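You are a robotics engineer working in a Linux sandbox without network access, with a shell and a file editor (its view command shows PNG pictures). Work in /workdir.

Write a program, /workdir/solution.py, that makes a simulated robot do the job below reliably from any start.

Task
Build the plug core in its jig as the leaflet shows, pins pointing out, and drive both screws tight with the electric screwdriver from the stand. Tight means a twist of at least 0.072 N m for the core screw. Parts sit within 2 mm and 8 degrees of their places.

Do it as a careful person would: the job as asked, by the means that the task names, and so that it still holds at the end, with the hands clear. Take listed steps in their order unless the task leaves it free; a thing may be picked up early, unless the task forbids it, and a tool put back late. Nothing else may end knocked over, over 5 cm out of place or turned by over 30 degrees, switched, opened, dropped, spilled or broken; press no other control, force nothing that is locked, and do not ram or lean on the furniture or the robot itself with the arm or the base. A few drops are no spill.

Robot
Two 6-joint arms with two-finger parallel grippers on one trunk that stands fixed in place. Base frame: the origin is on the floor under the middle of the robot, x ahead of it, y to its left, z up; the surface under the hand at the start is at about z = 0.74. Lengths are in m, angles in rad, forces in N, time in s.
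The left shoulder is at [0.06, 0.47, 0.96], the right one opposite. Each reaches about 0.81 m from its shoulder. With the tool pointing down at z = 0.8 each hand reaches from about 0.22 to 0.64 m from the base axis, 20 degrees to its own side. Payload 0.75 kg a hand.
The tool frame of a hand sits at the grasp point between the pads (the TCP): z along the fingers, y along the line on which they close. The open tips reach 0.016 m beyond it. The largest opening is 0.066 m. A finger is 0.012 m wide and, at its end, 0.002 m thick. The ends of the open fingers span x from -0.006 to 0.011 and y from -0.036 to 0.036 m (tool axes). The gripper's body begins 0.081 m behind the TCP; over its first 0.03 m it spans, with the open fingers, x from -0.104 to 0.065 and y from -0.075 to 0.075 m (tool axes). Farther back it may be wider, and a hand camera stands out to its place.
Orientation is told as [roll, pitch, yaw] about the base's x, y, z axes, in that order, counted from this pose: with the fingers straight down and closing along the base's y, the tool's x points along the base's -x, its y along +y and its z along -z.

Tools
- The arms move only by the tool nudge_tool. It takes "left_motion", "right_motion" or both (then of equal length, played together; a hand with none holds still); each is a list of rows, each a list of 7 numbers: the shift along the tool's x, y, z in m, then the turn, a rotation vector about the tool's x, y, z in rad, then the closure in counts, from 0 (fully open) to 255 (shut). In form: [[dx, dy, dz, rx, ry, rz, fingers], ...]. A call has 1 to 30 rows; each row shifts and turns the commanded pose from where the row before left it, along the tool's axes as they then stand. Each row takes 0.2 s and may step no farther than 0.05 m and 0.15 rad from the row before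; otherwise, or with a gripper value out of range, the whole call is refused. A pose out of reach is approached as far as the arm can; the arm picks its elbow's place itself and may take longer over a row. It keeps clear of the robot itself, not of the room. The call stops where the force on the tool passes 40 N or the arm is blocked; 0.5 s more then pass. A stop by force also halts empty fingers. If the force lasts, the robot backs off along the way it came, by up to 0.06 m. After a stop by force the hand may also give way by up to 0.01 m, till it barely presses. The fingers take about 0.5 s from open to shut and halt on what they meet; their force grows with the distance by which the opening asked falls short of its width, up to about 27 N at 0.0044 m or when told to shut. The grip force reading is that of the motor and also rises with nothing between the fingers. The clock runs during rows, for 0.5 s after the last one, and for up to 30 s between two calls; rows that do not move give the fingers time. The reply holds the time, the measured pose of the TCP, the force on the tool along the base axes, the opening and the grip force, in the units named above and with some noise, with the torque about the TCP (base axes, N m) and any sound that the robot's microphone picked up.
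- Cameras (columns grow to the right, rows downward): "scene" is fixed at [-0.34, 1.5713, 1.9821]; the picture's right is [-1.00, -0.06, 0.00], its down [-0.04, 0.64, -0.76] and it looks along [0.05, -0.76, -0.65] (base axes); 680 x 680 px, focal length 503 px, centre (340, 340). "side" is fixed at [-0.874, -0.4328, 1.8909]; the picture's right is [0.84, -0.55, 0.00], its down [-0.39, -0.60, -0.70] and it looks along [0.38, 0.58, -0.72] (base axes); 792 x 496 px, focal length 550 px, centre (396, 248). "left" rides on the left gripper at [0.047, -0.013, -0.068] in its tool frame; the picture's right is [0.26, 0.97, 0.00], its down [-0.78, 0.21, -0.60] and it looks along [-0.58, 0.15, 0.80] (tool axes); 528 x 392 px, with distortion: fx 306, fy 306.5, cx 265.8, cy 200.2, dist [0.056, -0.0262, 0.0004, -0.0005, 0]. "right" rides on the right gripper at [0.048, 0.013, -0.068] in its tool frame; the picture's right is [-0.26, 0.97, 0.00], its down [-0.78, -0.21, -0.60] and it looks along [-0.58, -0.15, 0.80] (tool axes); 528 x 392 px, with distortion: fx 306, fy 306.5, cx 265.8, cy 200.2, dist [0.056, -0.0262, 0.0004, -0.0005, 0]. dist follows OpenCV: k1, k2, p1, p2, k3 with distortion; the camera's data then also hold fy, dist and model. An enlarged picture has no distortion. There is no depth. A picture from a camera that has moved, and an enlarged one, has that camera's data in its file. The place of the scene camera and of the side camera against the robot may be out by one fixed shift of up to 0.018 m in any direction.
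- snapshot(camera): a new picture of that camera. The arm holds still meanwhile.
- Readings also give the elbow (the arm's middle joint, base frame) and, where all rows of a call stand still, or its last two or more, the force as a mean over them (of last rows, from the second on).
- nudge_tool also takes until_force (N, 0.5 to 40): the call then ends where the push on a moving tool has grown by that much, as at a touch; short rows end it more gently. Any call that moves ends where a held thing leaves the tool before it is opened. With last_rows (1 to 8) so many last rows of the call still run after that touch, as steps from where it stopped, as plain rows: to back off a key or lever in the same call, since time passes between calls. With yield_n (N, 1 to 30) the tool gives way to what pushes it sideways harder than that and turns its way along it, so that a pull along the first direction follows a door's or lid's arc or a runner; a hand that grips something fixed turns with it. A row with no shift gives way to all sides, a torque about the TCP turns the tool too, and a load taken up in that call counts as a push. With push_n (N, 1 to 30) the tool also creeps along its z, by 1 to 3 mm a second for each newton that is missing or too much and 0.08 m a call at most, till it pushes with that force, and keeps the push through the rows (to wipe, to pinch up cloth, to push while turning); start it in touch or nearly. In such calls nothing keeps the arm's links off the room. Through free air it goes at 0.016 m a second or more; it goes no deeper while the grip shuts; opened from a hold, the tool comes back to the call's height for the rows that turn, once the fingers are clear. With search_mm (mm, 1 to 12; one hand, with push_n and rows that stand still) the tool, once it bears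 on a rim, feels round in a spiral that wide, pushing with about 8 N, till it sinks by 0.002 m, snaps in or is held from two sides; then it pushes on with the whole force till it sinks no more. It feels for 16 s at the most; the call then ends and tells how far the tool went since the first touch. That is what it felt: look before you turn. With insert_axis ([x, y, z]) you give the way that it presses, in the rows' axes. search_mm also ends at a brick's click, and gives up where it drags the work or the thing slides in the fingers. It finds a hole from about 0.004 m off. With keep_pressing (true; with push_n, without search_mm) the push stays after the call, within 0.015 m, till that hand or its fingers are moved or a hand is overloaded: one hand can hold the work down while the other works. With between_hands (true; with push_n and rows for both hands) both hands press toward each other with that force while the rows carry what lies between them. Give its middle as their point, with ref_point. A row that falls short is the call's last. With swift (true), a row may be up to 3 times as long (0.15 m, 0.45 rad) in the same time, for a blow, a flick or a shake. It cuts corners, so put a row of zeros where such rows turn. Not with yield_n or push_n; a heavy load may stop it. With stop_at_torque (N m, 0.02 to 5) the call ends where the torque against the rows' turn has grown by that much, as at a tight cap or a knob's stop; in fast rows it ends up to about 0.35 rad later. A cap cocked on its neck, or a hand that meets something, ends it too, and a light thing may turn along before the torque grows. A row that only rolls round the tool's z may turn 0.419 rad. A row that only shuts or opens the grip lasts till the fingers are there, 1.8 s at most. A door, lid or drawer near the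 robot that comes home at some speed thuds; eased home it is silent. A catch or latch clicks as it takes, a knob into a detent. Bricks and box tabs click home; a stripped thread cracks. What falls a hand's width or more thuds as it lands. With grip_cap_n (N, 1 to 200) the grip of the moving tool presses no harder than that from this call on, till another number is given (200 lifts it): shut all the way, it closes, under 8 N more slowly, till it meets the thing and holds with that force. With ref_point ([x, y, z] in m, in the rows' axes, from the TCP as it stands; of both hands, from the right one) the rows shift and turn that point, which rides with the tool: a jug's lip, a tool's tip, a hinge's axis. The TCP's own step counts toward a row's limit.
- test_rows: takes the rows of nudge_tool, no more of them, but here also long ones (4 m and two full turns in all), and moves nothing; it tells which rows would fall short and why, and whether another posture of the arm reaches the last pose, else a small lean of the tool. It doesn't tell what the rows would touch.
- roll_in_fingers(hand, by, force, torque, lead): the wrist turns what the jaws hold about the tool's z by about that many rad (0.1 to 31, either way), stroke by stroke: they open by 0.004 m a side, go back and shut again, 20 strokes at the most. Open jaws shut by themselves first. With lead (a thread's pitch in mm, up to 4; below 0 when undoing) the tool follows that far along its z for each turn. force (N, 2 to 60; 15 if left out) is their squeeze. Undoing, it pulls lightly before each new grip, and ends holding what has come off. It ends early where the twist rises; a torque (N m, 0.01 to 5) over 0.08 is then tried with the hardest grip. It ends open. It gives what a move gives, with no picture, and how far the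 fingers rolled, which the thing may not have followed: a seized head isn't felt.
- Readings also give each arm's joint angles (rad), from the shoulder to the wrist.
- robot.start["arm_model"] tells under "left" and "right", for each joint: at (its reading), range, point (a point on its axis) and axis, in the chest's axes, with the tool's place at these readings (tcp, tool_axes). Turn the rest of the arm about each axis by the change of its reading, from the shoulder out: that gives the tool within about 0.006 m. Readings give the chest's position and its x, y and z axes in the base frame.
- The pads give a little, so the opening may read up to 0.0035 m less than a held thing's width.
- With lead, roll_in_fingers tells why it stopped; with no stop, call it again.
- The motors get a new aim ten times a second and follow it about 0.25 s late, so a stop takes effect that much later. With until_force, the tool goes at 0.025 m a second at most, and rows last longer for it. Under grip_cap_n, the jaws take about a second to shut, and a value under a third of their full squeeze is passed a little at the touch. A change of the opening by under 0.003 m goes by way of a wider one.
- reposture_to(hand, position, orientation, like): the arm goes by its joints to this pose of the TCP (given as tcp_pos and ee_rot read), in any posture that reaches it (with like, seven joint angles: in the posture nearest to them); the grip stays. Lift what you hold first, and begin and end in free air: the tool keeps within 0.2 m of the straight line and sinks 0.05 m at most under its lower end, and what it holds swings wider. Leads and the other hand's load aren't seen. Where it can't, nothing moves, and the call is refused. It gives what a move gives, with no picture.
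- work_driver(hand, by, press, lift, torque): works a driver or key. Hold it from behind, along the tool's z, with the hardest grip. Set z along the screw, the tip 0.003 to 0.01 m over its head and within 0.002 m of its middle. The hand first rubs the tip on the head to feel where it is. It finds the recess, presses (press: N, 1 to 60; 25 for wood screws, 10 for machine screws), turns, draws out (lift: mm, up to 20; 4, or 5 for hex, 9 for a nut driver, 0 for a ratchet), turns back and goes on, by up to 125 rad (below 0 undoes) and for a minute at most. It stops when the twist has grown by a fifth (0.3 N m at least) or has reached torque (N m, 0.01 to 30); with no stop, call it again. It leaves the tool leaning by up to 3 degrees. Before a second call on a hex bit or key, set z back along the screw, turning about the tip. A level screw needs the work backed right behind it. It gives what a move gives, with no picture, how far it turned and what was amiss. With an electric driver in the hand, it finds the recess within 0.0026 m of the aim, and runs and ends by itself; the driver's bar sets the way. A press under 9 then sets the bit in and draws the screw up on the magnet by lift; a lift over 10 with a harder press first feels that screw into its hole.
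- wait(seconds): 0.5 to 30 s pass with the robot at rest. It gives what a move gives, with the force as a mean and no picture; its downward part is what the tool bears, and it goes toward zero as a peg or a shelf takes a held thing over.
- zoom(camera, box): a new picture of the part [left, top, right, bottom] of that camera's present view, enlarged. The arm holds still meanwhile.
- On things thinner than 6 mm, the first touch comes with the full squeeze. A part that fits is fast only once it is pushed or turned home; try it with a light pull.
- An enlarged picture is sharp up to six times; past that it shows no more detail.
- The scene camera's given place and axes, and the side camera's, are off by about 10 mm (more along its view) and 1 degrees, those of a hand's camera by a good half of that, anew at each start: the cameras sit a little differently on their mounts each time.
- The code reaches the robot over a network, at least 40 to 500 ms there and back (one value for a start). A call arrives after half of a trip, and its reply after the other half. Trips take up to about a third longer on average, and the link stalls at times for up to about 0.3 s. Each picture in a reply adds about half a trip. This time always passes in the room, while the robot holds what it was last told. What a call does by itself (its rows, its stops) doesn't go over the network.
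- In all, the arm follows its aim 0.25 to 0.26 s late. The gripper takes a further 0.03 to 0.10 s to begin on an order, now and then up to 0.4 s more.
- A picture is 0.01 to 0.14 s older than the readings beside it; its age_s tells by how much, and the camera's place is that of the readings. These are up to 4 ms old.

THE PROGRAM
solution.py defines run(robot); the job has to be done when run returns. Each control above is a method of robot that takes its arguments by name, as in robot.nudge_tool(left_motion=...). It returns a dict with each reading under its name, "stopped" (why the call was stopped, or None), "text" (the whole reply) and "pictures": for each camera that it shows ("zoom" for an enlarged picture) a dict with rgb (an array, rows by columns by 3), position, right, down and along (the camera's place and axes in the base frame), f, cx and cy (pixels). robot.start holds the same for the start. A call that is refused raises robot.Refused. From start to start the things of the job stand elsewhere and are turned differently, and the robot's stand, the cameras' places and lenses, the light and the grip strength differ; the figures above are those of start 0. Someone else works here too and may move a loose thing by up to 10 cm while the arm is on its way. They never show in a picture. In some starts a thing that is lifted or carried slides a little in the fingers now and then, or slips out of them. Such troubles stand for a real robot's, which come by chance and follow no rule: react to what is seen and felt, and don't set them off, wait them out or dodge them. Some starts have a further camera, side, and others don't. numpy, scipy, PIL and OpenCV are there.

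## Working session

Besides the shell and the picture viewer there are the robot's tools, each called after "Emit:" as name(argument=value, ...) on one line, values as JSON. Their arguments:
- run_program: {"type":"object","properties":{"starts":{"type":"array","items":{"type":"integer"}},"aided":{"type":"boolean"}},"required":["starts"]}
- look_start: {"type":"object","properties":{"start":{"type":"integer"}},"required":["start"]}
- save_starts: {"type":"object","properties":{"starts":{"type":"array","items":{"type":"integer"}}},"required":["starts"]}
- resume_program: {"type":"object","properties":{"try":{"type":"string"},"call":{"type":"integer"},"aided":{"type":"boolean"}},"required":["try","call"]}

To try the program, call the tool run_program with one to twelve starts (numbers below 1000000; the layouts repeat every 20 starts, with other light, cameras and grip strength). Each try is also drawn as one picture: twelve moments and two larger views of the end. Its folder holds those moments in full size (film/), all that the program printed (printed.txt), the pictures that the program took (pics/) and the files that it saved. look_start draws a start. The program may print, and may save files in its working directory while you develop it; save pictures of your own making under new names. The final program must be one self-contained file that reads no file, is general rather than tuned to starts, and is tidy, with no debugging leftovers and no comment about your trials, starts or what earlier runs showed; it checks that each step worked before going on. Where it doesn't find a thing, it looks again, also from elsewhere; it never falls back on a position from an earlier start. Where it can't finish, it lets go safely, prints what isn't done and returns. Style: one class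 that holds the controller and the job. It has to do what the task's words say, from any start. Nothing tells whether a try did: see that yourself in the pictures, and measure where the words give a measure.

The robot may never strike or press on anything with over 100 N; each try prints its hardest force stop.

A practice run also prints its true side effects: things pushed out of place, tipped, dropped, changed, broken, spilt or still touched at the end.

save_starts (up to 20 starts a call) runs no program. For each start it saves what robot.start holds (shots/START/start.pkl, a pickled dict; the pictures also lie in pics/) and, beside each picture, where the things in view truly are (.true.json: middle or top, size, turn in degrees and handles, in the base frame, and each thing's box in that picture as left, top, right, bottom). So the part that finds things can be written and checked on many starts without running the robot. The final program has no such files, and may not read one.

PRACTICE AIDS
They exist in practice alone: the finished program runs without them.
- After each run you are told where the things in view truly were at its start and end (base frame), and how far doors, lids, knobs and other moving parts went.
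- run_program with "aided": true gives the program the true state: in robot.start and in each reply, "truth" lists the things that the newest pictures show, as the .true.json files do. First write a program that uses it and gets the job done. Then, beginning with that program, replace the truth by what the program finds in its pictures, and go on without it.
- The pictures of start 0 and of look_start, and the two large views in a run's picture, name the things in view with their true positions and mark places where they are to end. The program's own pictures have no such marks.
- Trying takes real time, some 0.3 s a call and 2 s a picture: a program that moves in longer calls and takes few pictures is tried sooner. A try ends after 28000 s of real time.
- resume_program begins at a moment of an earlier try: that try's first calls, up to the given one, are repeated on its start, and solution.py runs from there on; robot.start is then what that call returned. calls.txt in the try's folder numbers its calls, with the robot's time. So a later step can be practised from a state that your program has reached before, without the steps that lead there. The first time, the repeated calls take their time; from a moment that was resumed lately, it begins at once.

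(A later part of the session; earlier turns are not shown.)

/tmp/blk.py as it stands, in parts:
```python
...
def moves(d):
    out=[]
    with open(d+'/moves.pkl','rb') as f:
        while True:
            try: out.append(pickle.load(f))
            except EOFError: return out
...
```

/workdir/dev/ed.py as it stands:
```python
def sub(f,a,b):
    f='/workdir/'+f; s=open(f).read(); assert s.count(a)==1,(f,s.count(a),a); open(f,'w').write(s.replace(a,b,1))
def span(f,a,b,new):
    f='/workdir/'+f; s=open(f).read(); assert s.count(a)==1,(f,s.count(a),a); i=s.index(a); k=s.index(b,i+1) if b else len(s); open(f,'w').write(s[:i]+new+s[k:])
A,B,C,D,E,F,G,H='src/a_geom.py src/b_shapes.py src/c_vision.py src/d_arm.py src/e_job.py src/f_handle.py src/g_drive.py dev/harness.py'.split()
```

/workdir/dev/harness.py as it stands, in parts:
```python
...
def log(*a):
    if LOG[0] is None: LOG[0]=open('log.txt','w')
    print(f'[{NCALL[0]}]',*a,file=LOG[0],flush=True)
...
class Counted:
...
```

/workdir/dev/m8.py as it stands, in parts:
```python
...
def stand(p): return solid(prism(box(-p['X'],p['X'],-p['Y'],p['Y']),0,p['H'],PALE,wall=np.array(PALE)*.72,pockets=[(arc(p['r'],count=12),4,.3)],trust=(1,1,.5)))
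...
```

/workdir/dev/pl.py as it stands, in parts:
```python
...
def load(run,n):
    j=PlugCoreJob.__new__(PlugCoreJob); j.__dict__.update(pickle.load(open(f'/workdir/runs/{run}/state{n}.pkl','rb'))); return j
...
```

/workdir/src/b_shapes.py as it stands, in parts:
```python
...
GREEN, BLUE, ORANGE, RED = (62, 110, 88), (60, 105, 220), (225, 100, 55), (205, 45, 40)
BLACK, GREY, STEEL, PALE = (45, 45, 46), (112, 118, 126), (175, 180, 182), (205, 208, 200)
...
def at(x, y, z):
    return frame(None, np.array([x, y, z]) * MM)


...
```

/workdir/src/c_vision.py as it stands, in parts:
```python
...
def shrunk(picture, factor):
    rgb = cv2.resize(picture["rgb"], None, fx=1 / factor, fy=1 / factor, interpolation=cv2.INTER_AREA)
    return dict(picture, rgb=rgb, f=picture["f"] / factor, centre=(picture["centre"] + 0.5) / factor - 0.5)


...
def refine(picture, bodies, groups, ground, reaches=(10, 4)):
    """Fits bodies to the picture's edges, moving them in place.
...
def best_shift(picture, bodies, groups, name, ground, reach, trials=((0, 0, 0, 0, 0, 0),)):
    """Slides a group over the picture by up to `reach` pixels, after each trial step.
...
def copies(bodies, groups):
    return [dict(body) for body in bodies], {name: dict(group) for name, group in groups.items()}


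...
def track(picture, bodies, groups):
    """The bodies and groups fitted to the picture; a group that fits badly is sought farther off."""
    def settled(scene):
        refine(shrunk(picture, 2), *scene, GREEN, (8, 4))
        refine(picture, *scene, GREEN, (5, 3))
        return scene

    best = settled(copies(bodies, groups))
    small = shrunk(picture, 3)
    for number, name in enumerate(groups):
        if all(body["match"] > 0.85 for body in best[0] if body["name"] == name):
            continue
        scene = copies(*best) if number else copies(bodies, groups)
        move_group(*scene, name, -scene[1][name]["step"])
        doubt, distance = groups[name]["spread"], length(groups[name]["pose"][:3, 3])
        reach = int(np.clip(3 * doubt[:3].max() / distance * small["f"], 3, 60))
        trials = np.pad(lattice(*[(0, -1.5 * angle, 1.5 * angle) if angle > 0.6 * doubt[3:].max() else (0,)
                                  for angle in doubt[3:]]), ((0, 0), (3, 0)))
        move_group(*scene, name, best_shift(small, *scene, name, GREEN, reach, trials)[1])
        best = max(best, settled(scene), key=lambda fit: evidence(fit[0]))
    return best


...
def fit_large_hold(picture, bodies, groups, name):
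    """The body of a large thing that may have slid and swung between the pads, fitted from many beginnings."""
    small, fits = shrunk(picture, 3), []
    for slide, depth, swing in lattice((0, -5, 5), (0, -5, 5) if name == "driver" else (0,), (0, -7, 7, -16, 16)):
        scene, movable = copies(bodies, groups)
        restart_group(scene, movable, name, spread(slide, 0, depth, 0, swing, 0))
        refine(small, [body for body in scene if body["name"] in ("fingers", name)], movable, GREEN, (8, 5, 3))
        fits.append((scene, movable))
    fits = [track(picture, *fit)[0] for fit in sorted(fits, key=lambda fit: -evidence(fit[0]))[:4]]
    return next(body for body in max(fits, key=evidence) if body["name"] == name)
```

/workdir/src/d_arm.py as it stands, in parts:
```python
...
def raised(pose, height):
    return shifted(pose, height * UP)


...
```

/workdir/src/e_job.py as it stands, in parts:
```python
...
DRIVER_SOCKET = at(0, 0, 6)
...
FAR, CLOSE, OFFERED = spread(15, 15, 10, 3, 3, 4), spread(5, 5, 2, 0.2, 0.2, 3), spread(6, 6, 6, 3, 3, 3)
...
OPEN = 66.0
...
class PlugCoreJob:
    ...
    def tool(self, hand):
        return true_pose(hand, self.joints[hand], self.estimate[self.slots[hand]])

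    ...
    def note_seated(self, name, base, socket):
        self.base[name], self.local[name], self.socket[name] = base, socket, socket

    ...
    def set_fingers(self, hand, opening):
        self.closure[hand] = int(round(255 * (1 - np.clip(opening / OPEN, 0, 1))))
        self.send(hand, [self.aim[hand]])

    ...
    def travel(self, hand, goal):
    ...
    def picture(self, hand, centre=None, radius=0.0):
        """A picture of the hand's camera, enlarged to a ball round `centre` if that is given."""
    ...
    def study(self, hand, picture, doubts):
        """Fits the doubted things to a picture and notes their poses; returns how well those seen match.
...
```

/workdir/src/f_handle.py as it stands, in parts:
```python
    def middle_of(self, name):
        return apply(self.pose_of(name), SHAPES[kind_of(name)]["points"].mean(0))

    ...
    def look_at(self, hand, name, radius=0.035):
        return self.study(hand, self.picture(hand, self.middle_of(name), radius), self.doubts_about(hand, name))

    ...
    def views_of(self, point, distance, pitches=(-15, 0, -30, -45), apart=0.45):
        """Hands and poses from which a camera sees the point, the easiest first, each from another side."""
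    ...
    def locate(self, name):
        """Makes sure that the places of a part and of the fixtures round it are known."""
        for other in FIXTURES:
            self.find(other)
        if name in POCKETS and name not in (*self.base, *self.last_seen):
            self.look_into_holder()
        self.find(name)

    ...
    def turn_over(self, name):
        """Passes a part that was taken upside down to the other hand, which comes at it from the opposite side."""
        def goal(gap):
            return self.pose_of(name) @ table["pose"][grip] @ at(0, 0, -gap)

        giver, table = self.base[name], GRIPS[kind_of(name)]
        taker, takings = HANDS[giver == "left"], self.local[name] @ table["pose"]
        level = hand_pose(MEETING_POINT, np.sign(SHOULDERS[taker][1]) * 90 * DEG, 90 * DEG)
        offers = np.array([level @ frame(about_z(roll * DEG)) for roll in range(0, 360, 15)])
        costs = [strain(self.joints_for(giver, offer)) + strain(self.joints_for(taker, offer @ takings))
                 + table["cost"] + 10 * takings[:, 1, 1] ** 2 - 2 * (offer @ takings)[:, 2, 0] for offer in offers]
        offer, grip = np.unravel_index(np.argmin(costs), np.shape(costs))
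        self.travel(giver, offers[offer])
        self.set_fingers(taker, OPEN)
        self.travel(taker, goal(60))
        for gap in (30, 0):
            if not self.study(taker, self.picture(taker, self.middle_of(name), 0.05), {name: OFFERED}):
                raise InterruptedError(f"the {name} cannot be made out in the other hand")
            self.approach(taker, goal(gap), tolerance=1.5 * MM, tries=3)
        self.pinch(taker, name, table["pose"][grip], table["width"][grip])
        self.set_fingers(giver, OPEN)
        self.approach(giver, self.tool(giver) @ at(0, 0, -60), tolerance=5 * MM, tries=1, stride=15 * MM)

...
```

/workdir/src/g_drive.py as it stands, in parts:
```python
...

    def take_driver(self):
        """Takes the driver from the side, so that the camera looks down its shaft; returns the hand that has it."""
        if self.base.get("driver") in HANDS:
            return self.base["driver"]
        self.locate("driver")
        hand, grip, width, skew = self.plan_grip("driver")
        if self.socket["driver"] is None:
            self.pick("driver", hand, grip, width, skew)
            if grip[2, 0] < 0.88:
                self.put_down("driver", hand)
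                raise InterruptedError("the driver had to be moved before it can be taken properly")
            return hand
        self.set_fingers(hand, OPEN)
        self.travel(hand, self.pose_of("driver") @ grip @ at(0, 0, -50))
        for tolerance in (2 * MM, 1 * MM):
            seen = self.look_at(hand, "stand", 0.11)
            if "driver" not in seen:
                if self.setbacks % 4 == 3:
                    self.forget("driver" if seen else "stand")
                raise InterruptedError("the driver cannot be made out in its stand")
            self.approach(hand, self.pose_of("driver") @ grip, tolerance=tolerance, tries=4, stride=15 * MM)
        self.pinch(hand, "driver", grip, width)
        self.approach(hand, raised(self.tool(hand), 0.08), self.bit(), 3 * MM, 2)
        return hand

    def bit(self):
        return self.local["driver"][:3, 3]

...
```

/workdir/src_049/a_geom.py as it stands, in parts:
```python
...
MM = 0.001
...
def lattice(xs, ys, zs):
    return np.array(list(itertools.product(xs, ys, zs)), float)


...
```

```bash
cd /workdir/dev && python - <<'EOF'
from ed import *
sub(C,'''        refine(shrunk(picture, 2), *scene, GREEN, (8, 4))
        refine(picture, *scene, GREEN, (5, 3))
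        return scene

    best = settled(copies(bodies, groups))
    small = shrunk(picture, 3)
''','''        refine(shrunk(picture, 2), *scene, ground, (8, 4))
        refine(picture, *scene, ground, (5, 3))
        return scene

    ground, small = picture.get("ground", GREEN), shrunk(picture, 3)
    best = settled(copies(bodies, groups))
''')
sub(C,'''best_shift(small, *scene, name, GREEN, reach, trials)[1])''','''best_shift(small, *scene, name, ground, reach, trials)[1])''')
sub(F,'''            if not self.study(taker, self.picture(taker, self.middle_of(name), 0.05), {name: OFFERED}):
''','''            picture = self.picture(taker, self.middle_of(name), 0.05)
            if not any(self.study(taker, dict(picture, ground=ground), {name: OFFERED}) for ground in (BLACK, GREEN)):
''')
EOF
cd /workdir; python - <<'EOF'
import glob,re
for d in sorted(glob.glob('runs/0[2-9]*')):
    try: L=open(d+'/log.txt').read().split('\n')
    except: continue
    last=None
    for i,l in enumerate(L):
        if ' pinch ' in l: last=l
        if 'STOPPED' in l and 'left the tool' in l and not any('DROP' in x for x in L[max(0,i-3):i]):
            n=int(re.match(r'\[(\d+)',l)[1]); p=int(re.match(r'\[(\d+)',last)[1]) if last else 0
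            print(d[5:],last and last.split('pinch')[1],'calls since pinch',n-p,'|',L[i-1][:60])
EOF
sed -n 150,278p src/d_arm.py
```

```text
023_start3 None calls since pinch 508 | [507] turn q6 -25.0 defl 7.8 M 0.01 w 7.8 [-90.0, 73.0, 10.0
027_start20  shell 50 49.0 calls since pinch 5 | [67]   approach 1 (-0.3 0.4 0.8 | 0.0 -0.0 0.1)
027_start20  second fork 22 21.1 calls since pinch 5 | [174]   approach 1 (1.5 -1.2 0.1 | -0.0 -0.1 -0.0)
027_start25  shell 50 40.6 calls since pinch 5 | [84]   approach 2 (0.3 0.0 6.7 | 0.3 0.1 0.3)
027_start26  shell 50 48.8 calls since pinch 14 | [74]   study l jig 0.86/1132 (0.0 0.1 -0.1 | -0.0 -0.0 -0.0)
030_start21  shell 50 48.2 calls since pinch 5 | [113]   approach 1 (1.2 -1.3 0.8 | -0.2 -0.1 0.3)
030_start26  second fork 22 21.0 calls since pinch 5 | [185]   approach 1 (1.7 2.6 -1.5 | 0.1 -0.0 0.3)
030_start26  divider 26 24.8 calls since pinch 5 | [543]   approach 1 (-1.0 -0.4 0.5 | -0.4 0.2 -0.2)
032_start31  divider 26 25.2 calls since pinch 5 | [271]   approach 1 (-0.9 -0.8 0.7 | -0.0 0.3 0.1)
032_start31  divider 26 24.6 calls since pinch 5 | [302]   approach 1 (-0.2 -1.6 -1.2 | -0.3 0.1 -0.3)
032_start44  shell 50 48.8 calls since pinch 3 | [96]   pinch shell 50 48.8
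032_start44  first screw 8.6 8.1 calls since pinch 5 | [529]   approach 1 (-0.1 0.6 -0.5 | -0.1 0.0 -0.1)
033_start36  shell 50 49.3 calls since pinch 5 | [99]   approach 1 (1.2 -0.2 -0.1 | 0.1 0.0 -0.1)
033_start42  divider 26 24.8 calls since pinch 5 | [269]   approach 1 (-1.0 -1.1 -0.2 | -0.1 0.2 -0.0)
033_start42  divider 26 24.8 calls since pinch 5 | [313]   approach 1 (-0.2 0.8 -1.4 | -0.1 -0.1 -0.3)
033_start42  cutout 12 10.7 calls since pinch 5 | [624]   approach 1 (-1.1 0.6 -1.7 | -0.2 0.3 -0.1)
036_start79  driver 42 41.6 calls since pinch 120 | [978] FELT 21.82 -21.61 [ -1.51   0.8  -10.19]
044_start136  cutout 12 11.5 calls since pinch 14 | [375]  travel r [ 0.95  0.9   1.23 -0.24  1.26 -0.48] (-1.6 
049_start203  divider 26 25.1 calls since pinch 5 | [304]   approach 1 (0.9 0.5 1.0 | -0.0 -0.2 -0.2)
049_start205  second fork 22 21.2 calls since pinch 5 | [299]   approach 1 (1.5 0.1 -0.3 | -0.1 -0.1 0.2)
049_start217  first screw 8.6 7.5 calls since pinch 5 | [662]   approach 1 (0.8 0.7 1.0 | 0.0 -0.1 0.3)
049_start217  second screw 8.6 8.2 calls since pinch 5 | [787]   approach 1 (1.6 2.5 0.6 | 0.2 -0.1 -0.4)
050_start222  shell 50 48.7 calls since pinch 5 | [267]   approach 1 (-0.5 -0.3 -0.9 | -0.0 0.0 -0.0)
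051_start241  cover 50 48.6 calls since pinch 14 | [226]  travel r [ 0.73  0.9   1.2  -0.07  0.98  1.04] (0.5 -
    placed = carried(np.array([forward(hand, angles) for angles in joints]), np.vstack(hand_points(opening)))
    return np.maximum(placed[..., 0] - PLATFORM_EDGE, placed[..., 2] - PLATFORM_TOP).min(1)


# ---------------------------------------------------------------- ways to lie and to be held

ALIKE_AFTER = {"fork": 180, "divider": 180, "cutout": 180, "screw": 30, "tray": 180, "stand": 180}
SIDES = [(0, 0), (90, 0), (-90, 0), (180, 0), (0, -90), (0, 90)]
RESTS = {"fork": SIDES[:2] + SIDES[3:5], "divider": SIDES[:2], "carrier": SIDES[:5], "cutout": SIDES[:2] + SIDES[5:],
         "screw": [(83.2, 0), (180, 0), (0, 0)], "driver": SIDES[1:3] + SIDES[4:],
         "shell": SIDES[::3], "cover": SIDES[::3]}
PAD = TIP - 5 * MM * UP
TIP_CORNERS = TIP + np.array([(-5, 0, 0), (5, 0, 0)]) * MM


def symmetries(kind):
    """The moves after which a thing is the same as before."""
    flips = [np.eye(4)] + [UPSIDE_DOWN] * (kind in ("divider", "cutout"))
    return [frame(about_z(angle * DEG)) @ flip for flip in flips for angle in range(0, 360, ALIKE_AFTER.get(kind, 360))]


def laid_down(kind, rotation):
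    """The thing in that attitude on a floor at z = 0, with its middle over the origin."""
    points = SHAPES[kind]["points"] @ rotation.T
    return frame(rotation, -np.r_[points.mean(0)[:2], points[:, 2].min()])


def laid_flat(pose, rest, floor):
    """The pose nearest to the given one in which a thing has that attitude on a floor of that height."""
    on_floor = pose @ inverse(rest)
    return frame(about_z(yaw_of(on_floor)), (*on_floor[:2, 3], floor)) @ rest


def resting_poses(kind):
    return [laid_down(kind, turn(np.r_[tilt, 0] * DEG)) for tilt in RESTS.get(kind, SIDES[:1])]


def leaning_poses(kind):
    """Attitudes some 25 degrees apart in which a thing may have come to lean against something."""
    tilts = (20, 160) if size_of(kind) > 0.04 else range(15, 91 if kind in ("divider", "cutout") else 166, 25)
    sides = {"screw": 1, "fork": 180, "divider": 180, "cutout": 180}.get(kind, 360)
    return [laid_down(kind, turn((tilt * DEG, 0, 0)) @ about_z(side * DEG)) for tilt in tilts
            for side in np.arange(0, sides, min(60, 25 / np.sin(tilt * DEG)))]


def skewed(angle):
    """A sideways lean of the hand about its pads, in degrees; a part follows it when the fingers shut."""
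    return frame(turn((angle * DEG, 0, 0)), PAD) @ frame(None, -PAD)


def grips(across, width, cost, middle, leans, *levels):
    """Ways to pinch a thing along `across`, with the pads at `middle` (mm): the tool's pose, width and cost.

    A level is a direction that may be up, and how high the fingertips then are over the middle;
    the hand leans from the first such direction by each of the angles given.
    """
    up, ways = levels[0][0], []
    for side, lean in itertools.product((1, -1), leans):
        back = turn(lean * DEG * across) @ up
        rotation = np.c_[np.cross(back, side * across), side * across, -back]
        corners = (TIP_CORNERS - PAD) @ rotation.T
        pad = np.array(middle) * MM + sum((level * MM - min(corners @ way)) * way for way, level in levels)
        camera_low = rotation[:, 0] @ up < 0 and len(levels) == 1
        ways.append((frame(rotation, pad - rotation @ PAD), width, cost + (lean / (25 if camera_low else 40)) ** 2))
    return ways


def block_grips(size, middle, costs):
    """Grips on a block that has any side up, and those by which it can be tipped over onto the next side."""
    def level(up, depth):
        half = abs(up @ size) / 2
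        return up, max(half - depth, 0.8 - half)

    ways = []
    for across, width, cost in zip(np.eye(3), size, costs):
        for up in [turn(angle * DEG * across).round() @ np.roll(across, 1) for angle in range(0, 360, 90)]:
            if cost is None:
                break
            ways += grips(across, width, cost, middle, range(-48, 49, 6 if up[2] else 16), level(up, 8))
            ways += grips(across, width, cost + 2, middle, range(-48, 49, 8) if up[2] else (), level(up, 5.5))
            ways += grips(across, width, cost + 1, middle, range(36, 55, 3),
                          level(up, 10.5), level(np.cross(across, up), 10.5))
    return ways


def round_grips(width, height, closings, cost):
    """Grips on an upright round thing; `cost` rises with the turn away from closing along its y."""
    return [way for closing in closings
            for way in grips(about_z(closing * DEG)[:, 0], width, cost[0] + cost[1] * abs(closing - 90),
                             (0, 0, height), range(-48, 49, 6), (UP, 0))]


def tabled(ways):
    return dict(zip(("pose", "width", "cost"), map(np.array, zip(*ways))))


def grip_table():
    ways = {kind: block_grips((*FOOTPRINTS[kind], 16), (0, 0, 8), costs) for kind, costs in
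            (("fork", (0, 3, 2)), ("divider", (0, None, 1)), ("cutout", (1, 0, 1)), ("carrier", (None, 0, 0)))}
    # At some leans of the hand, a screw's head hides its shank from the camera.
    ways["screw"] = [(pose, width, cost + 2 * (0.29 < pose[2, 0] < 0.66)) for pose, width, cost in
                     block_grips((8.6, 8.6, 11), (0, 0, 15.5), (0, None, None))
                     + round_grips(8.6, 13, range(30, 180, 30), (0, 0))]
    ways["shell"] = (round_grips(50, 2.5, (80, 90, 100), (0, 0.02)) + round_grips(50, 4.7, range(40, 141, 10), (1.5, 0))
                     + grips(np.eye(3)[1], 24, 2, (29, 0, 4.7), range(-48, 49, 6), (UP, 0)))
    ways["cover"] = round_grips(50, 7, range(40, 141, 10), (0, 0.01)) + round_grips(50, 11, (60, 90, 120), (2, 0))
    ways["core"] = ways["shell"] + round_grips(50, 13, range(40, 141, 10), (3, 0.01))
    ways["driver"] = [(hand_pose(0.135 * UP, heading * DEG, pitch * DEG), 42, abs(pitch + 72) / 30 + heading % 180 / 9)
                      for heading in range(0, 360, 90) for pitch in range(-90, -64, 5)]
    return {kind: tabled(rows) for kind, rows in ways.items()}


GRIPS = grip_table()


def makeshift_grips(kind, pose):
    """Ways to pinch a thing from above just as it lies; they serve to move it, not to fit it."""
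    points = apply(pose, np.vstack(np.linspace(SHAPES[kind]["start"], SHAPES[kind]["end"], 30))) / MM
    centre = apply(pose, carried(GRIPS[kind]["pose"], PAD[None]).mean((0, 1))) / MM
    level, ways = pose[:3, np.argmin(abs(pose[2, :3]))], []
    for angle, shift in itertools.product(range(0, 180, 15), (0, -4, 4, -8, 8)):
        across, along, _ = about_z(np.arctan2(level[1], level[0]) + angle * DEG).T
        between = points[abs((points - centre) @ along - shift) < 5.5] - centre
        if len(between) and np.ptp(between @ along) > 3:
            middle = centre + shift * along + (min(between @ across) + max(between @ across)) / 2 * across
            ways += grips(across, round(np.ptp(between @ across)), min(angle % 90, -angle % 90) / 8 + abs(shift) / 4,
                          middle, range(-48, 49, 12), (UP, max(between[:, 2].min() + 0.8, -5)))
    return tabled([(inverse(pose) @ tool, width, cost) for tool, width, cost in ways if width < 58])
```

```bash
cd /workdir/dev && python - <<'EOF'
from ed import *
sub(C,'''    for slide, depth, swing in lattice((0, -5, 5), (0, -5, 5) if name == "driver" else (0,), (0, -7, 7, -16, 16)):
''','''    slides, swings = (0, -5, 5, -12, 12, -20, 20), (0, -7, 7, -16, 16, -24, 24)
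    beginnings = lattice(slides, slides[:3], swings) if name == "driver" else lattice(slides[:3], [0], swings[:5])
    for slide, depth, swing in beginnings:
''')
sub(G,'''    def take_driver(self):
''','''    def look_into_stand(self):
        """Looks whether the lost driver has dropped back into its stand."""
        self.note_seated("driver", "stand", DRIVER_SOCKET)
        for hand, pose in self.views_of(self.middle_of("driver"), 0.22, (-45, -30, -15))[:2]:
            self.travel(hand, pose)
            if self.look_at(hand, "driver", 0.15).get("driver", 0) > 0.7:
                return
        del self.base["driver"]

    def take_driver(self):
''')
sub(G,'''            return self.base["driver"]
        self.locate("driver")
''','''            return self.base["driver"]
        if "driver" not in self.base and "stand" in self.base:
            self.look_into_stand()
        self.locate("driver")
''')
EOF
cd /workdir; cat > dev/y.py <<'EOF'
class Y(Dev):
    """dev only: full job; the driver is let slip once as it leaves the stand"""
    slipped=False
    def approach(s,hand,goal,*a,**k):
        if s.base.get('driver')==hand and not s.slipped and int(s.robot.start['left_tcp_pos'][0]*1e4)%2:
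            s.slipped=True; super().approach(hand,raised(s.tool(hand),.022),s.bit(),3*MM,1); log('DROP driver'); s.set_fingers(hand,OPEN)
            super().approach(hand,s.tool(hand)@at(0,0,-55),tolerance=5*MM,tries=1,stride=15*MM); raise InterruptedError('dropped driver')
        return super().approach(hand,goal,*a,**k)
def run(robot):
    Y(Counted(robot)).run()
EOF
./mk y; grep -B3 -A12 "left the tool" runs/049_start217/log.txt | grep -v "TRUTH" | cut -c1-170 | head -40; python - <<'EOF'
import pickle
def L(f):
    out=[]
    with open(f,'rb') as h:
        while True:
            try: out.append(pickle.load(h))
            except EOFError: return out
for r,n in (('049_start217',663),('050_start222',268),('051_start241',228),('044_start136',376)):
    print(r,[(m['n'],round(m['w'],1),round(m['tool'][2,3]*1000)) for m in L(f'runs/{r}/moves.pkl') if n-5<m['n']<n+8])
EOF
```

```text
[658]   pinch first screw 8.6 7.5
[661]   approach 3 (-0.2 -0.7 0.3 | -0.1 0.1 0.1)
[662]   approach 1 (0.8 0.7 1.0 | 0.0 -0.1 0.3)
[663] STOPPED stopped in row 5 (right hand): the held thing left the tool; the commanded pose is now the measured one
[664]  RESET right [ 1.97 -5.39 -0.93 -1.5   5.05  2.87] (-2.2 0.3 -1.4 | 0.0 0.4 0.1)
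[664] MISHAP stopped in row 5 (right hand): the held thing left the tool; the commanded pose is now the measured one
[664] CHECKPOINT mishap t=942
[667]     stir (41.3 -57.1 17.7 | -0.8 -0.1 -12.7) [-0.6 -0.2 -0.9] -0.0
[671]  travel r [ 0.82  0.82  1.08  0.04  1.25 -0.5 ] (0.9 -0.3 2.2 | 0.1 -0.3 0.0)
[672]   study r tray 0.88/580 (-0.1 -1.3 1.4 | 0.2 0.3 0.0)
[672]   study r jig 0.99/495 (-0.1 -0.1 0.3 | -0.1 0.3 0.1)
[673]   study r stand 1.00/25 (0.0 0.4 -0.0 | -0.0 0.0 0.5)
[674]   close r first screw [ 526.06 -169.19  745.59] ['F0.54/405', 'L0.53/415', 'L0.43/411'] 1.3s
[674] CHECKPOINT close t=952
[675]   study r holder 0.96/878 (0.5 -0.6 0.9 | 0.0 -0.0 0.0)
[676]   close r first screw [350.6  -52.09 745.56] [] 1.1s
[676] CHECKPOINT close t=952
--
[783]   pinch second screw 8.6 8.2
[786]   approach 3 (-0.0 0.0 -0.8 | -0.2 0.1 -0.3)
[787]   approach 1 (1.6 2.5 0.6 | 0.2 -0.1 -0.4)
[788] STOPPED stopped in row 13 (right hand): the held thing left the tool; the commanded pose is now the measured one
[789]  RESET right [ 0.86 -1.2  -0.96 -2.65 -0.39  4.61] (0.7 -0.5 -0.3 | -0.1 -0.2 0.1)
[789] MISHAP stopped in row 13 (right hand): the held thing left the tool; the commanded pose is now the measured one
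[789] CHECKPOINT mishap t=1125
[793]  travel r [0.93 1.02 0.7  0.04 1.69 0.08] (-0.0 1.2 -0.2 | 0.3 0.0 0.3)
[794]   study r jig 0.99/542 (0.0 0.1 0.2 | -0.1 0.0 0.1)
[795]   study r jig 0.96/760 (0.4 0.0 -0.4 | 0.0 0.1 0.1) shell 0.72/212 (-0.3 0.8 0.0 | 0.0 -0.0 -1.6) cover 0.88/379 (-0.2 -0.4 -0.0 | 0.0 0.0 -0.1) carrier 0.96/240 (0
[796]   close r second screw [443.19 -73.95 745.1 ] [] 1.6s
[796] CHECKPOINT close t=1134
[797]   study r jig 0.97/1127 (0.1 0.0 -0.3 | 0.1 0.1 0.1) shell 0.72/227 (-0.5 0.9 0.0 | -0.0 0.0 -1.8) cover 0.89/609 (0.3 -0.4 -0.0 | 0.0 0.0 0.1) carrier 0.97/185 (0.
[798]   close r second screw [456.99 -29.6  765.49] ['L0.67/146'] 1.7s
[798] CHECKPOINT close t=1134
[799]   study r jig 0.98/785 (0.4 0.2 -0.5 | 0.0 -0.0 0.1) shell 0.84/164 (-0.1 0.9 0.0 | 0.0 0.0 -2.1) cover 0.89/445 (0.0 -0.3 -0.0 | 0.0 0.0 0.3) first screw 0.97/145 
[800]   close r second screw [424.84  47.67 757.84] [] 1.7s
049_start217 [(659, 7.5, 772), (660, 7.4, 775), (661, 7.4, 780), (662, 7.4, 806), (665, 0.0, 806), (666, 0.0, 806), (667, 0.0, 813), (668, 0.0, 833), (669, 0.0, 833), (670, 66.3, 835)]
050_start222 [(264, 48.7, 768), (265, 48.7, 770), (266, 48.7, 775), (267, 40.0, 802), (270, 0.3, 805), (271, 0.3, 805), (272, 0.3, 813), (273, 0.3, 832), (274, 0.3, 833), (275, 66.1, 835)]
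051_start241 [(224, 48.6, 798), (226, 48.6, 798), (227, 48.7, 789)]
044_start136 [(372, 11.5, 861), (375, 0.0, 800), (379, 0.0, 800), (380, 0.0, 800), (381, 0.0, 808), (382, 0.0, 827), (383, 0.0, 827)]
```

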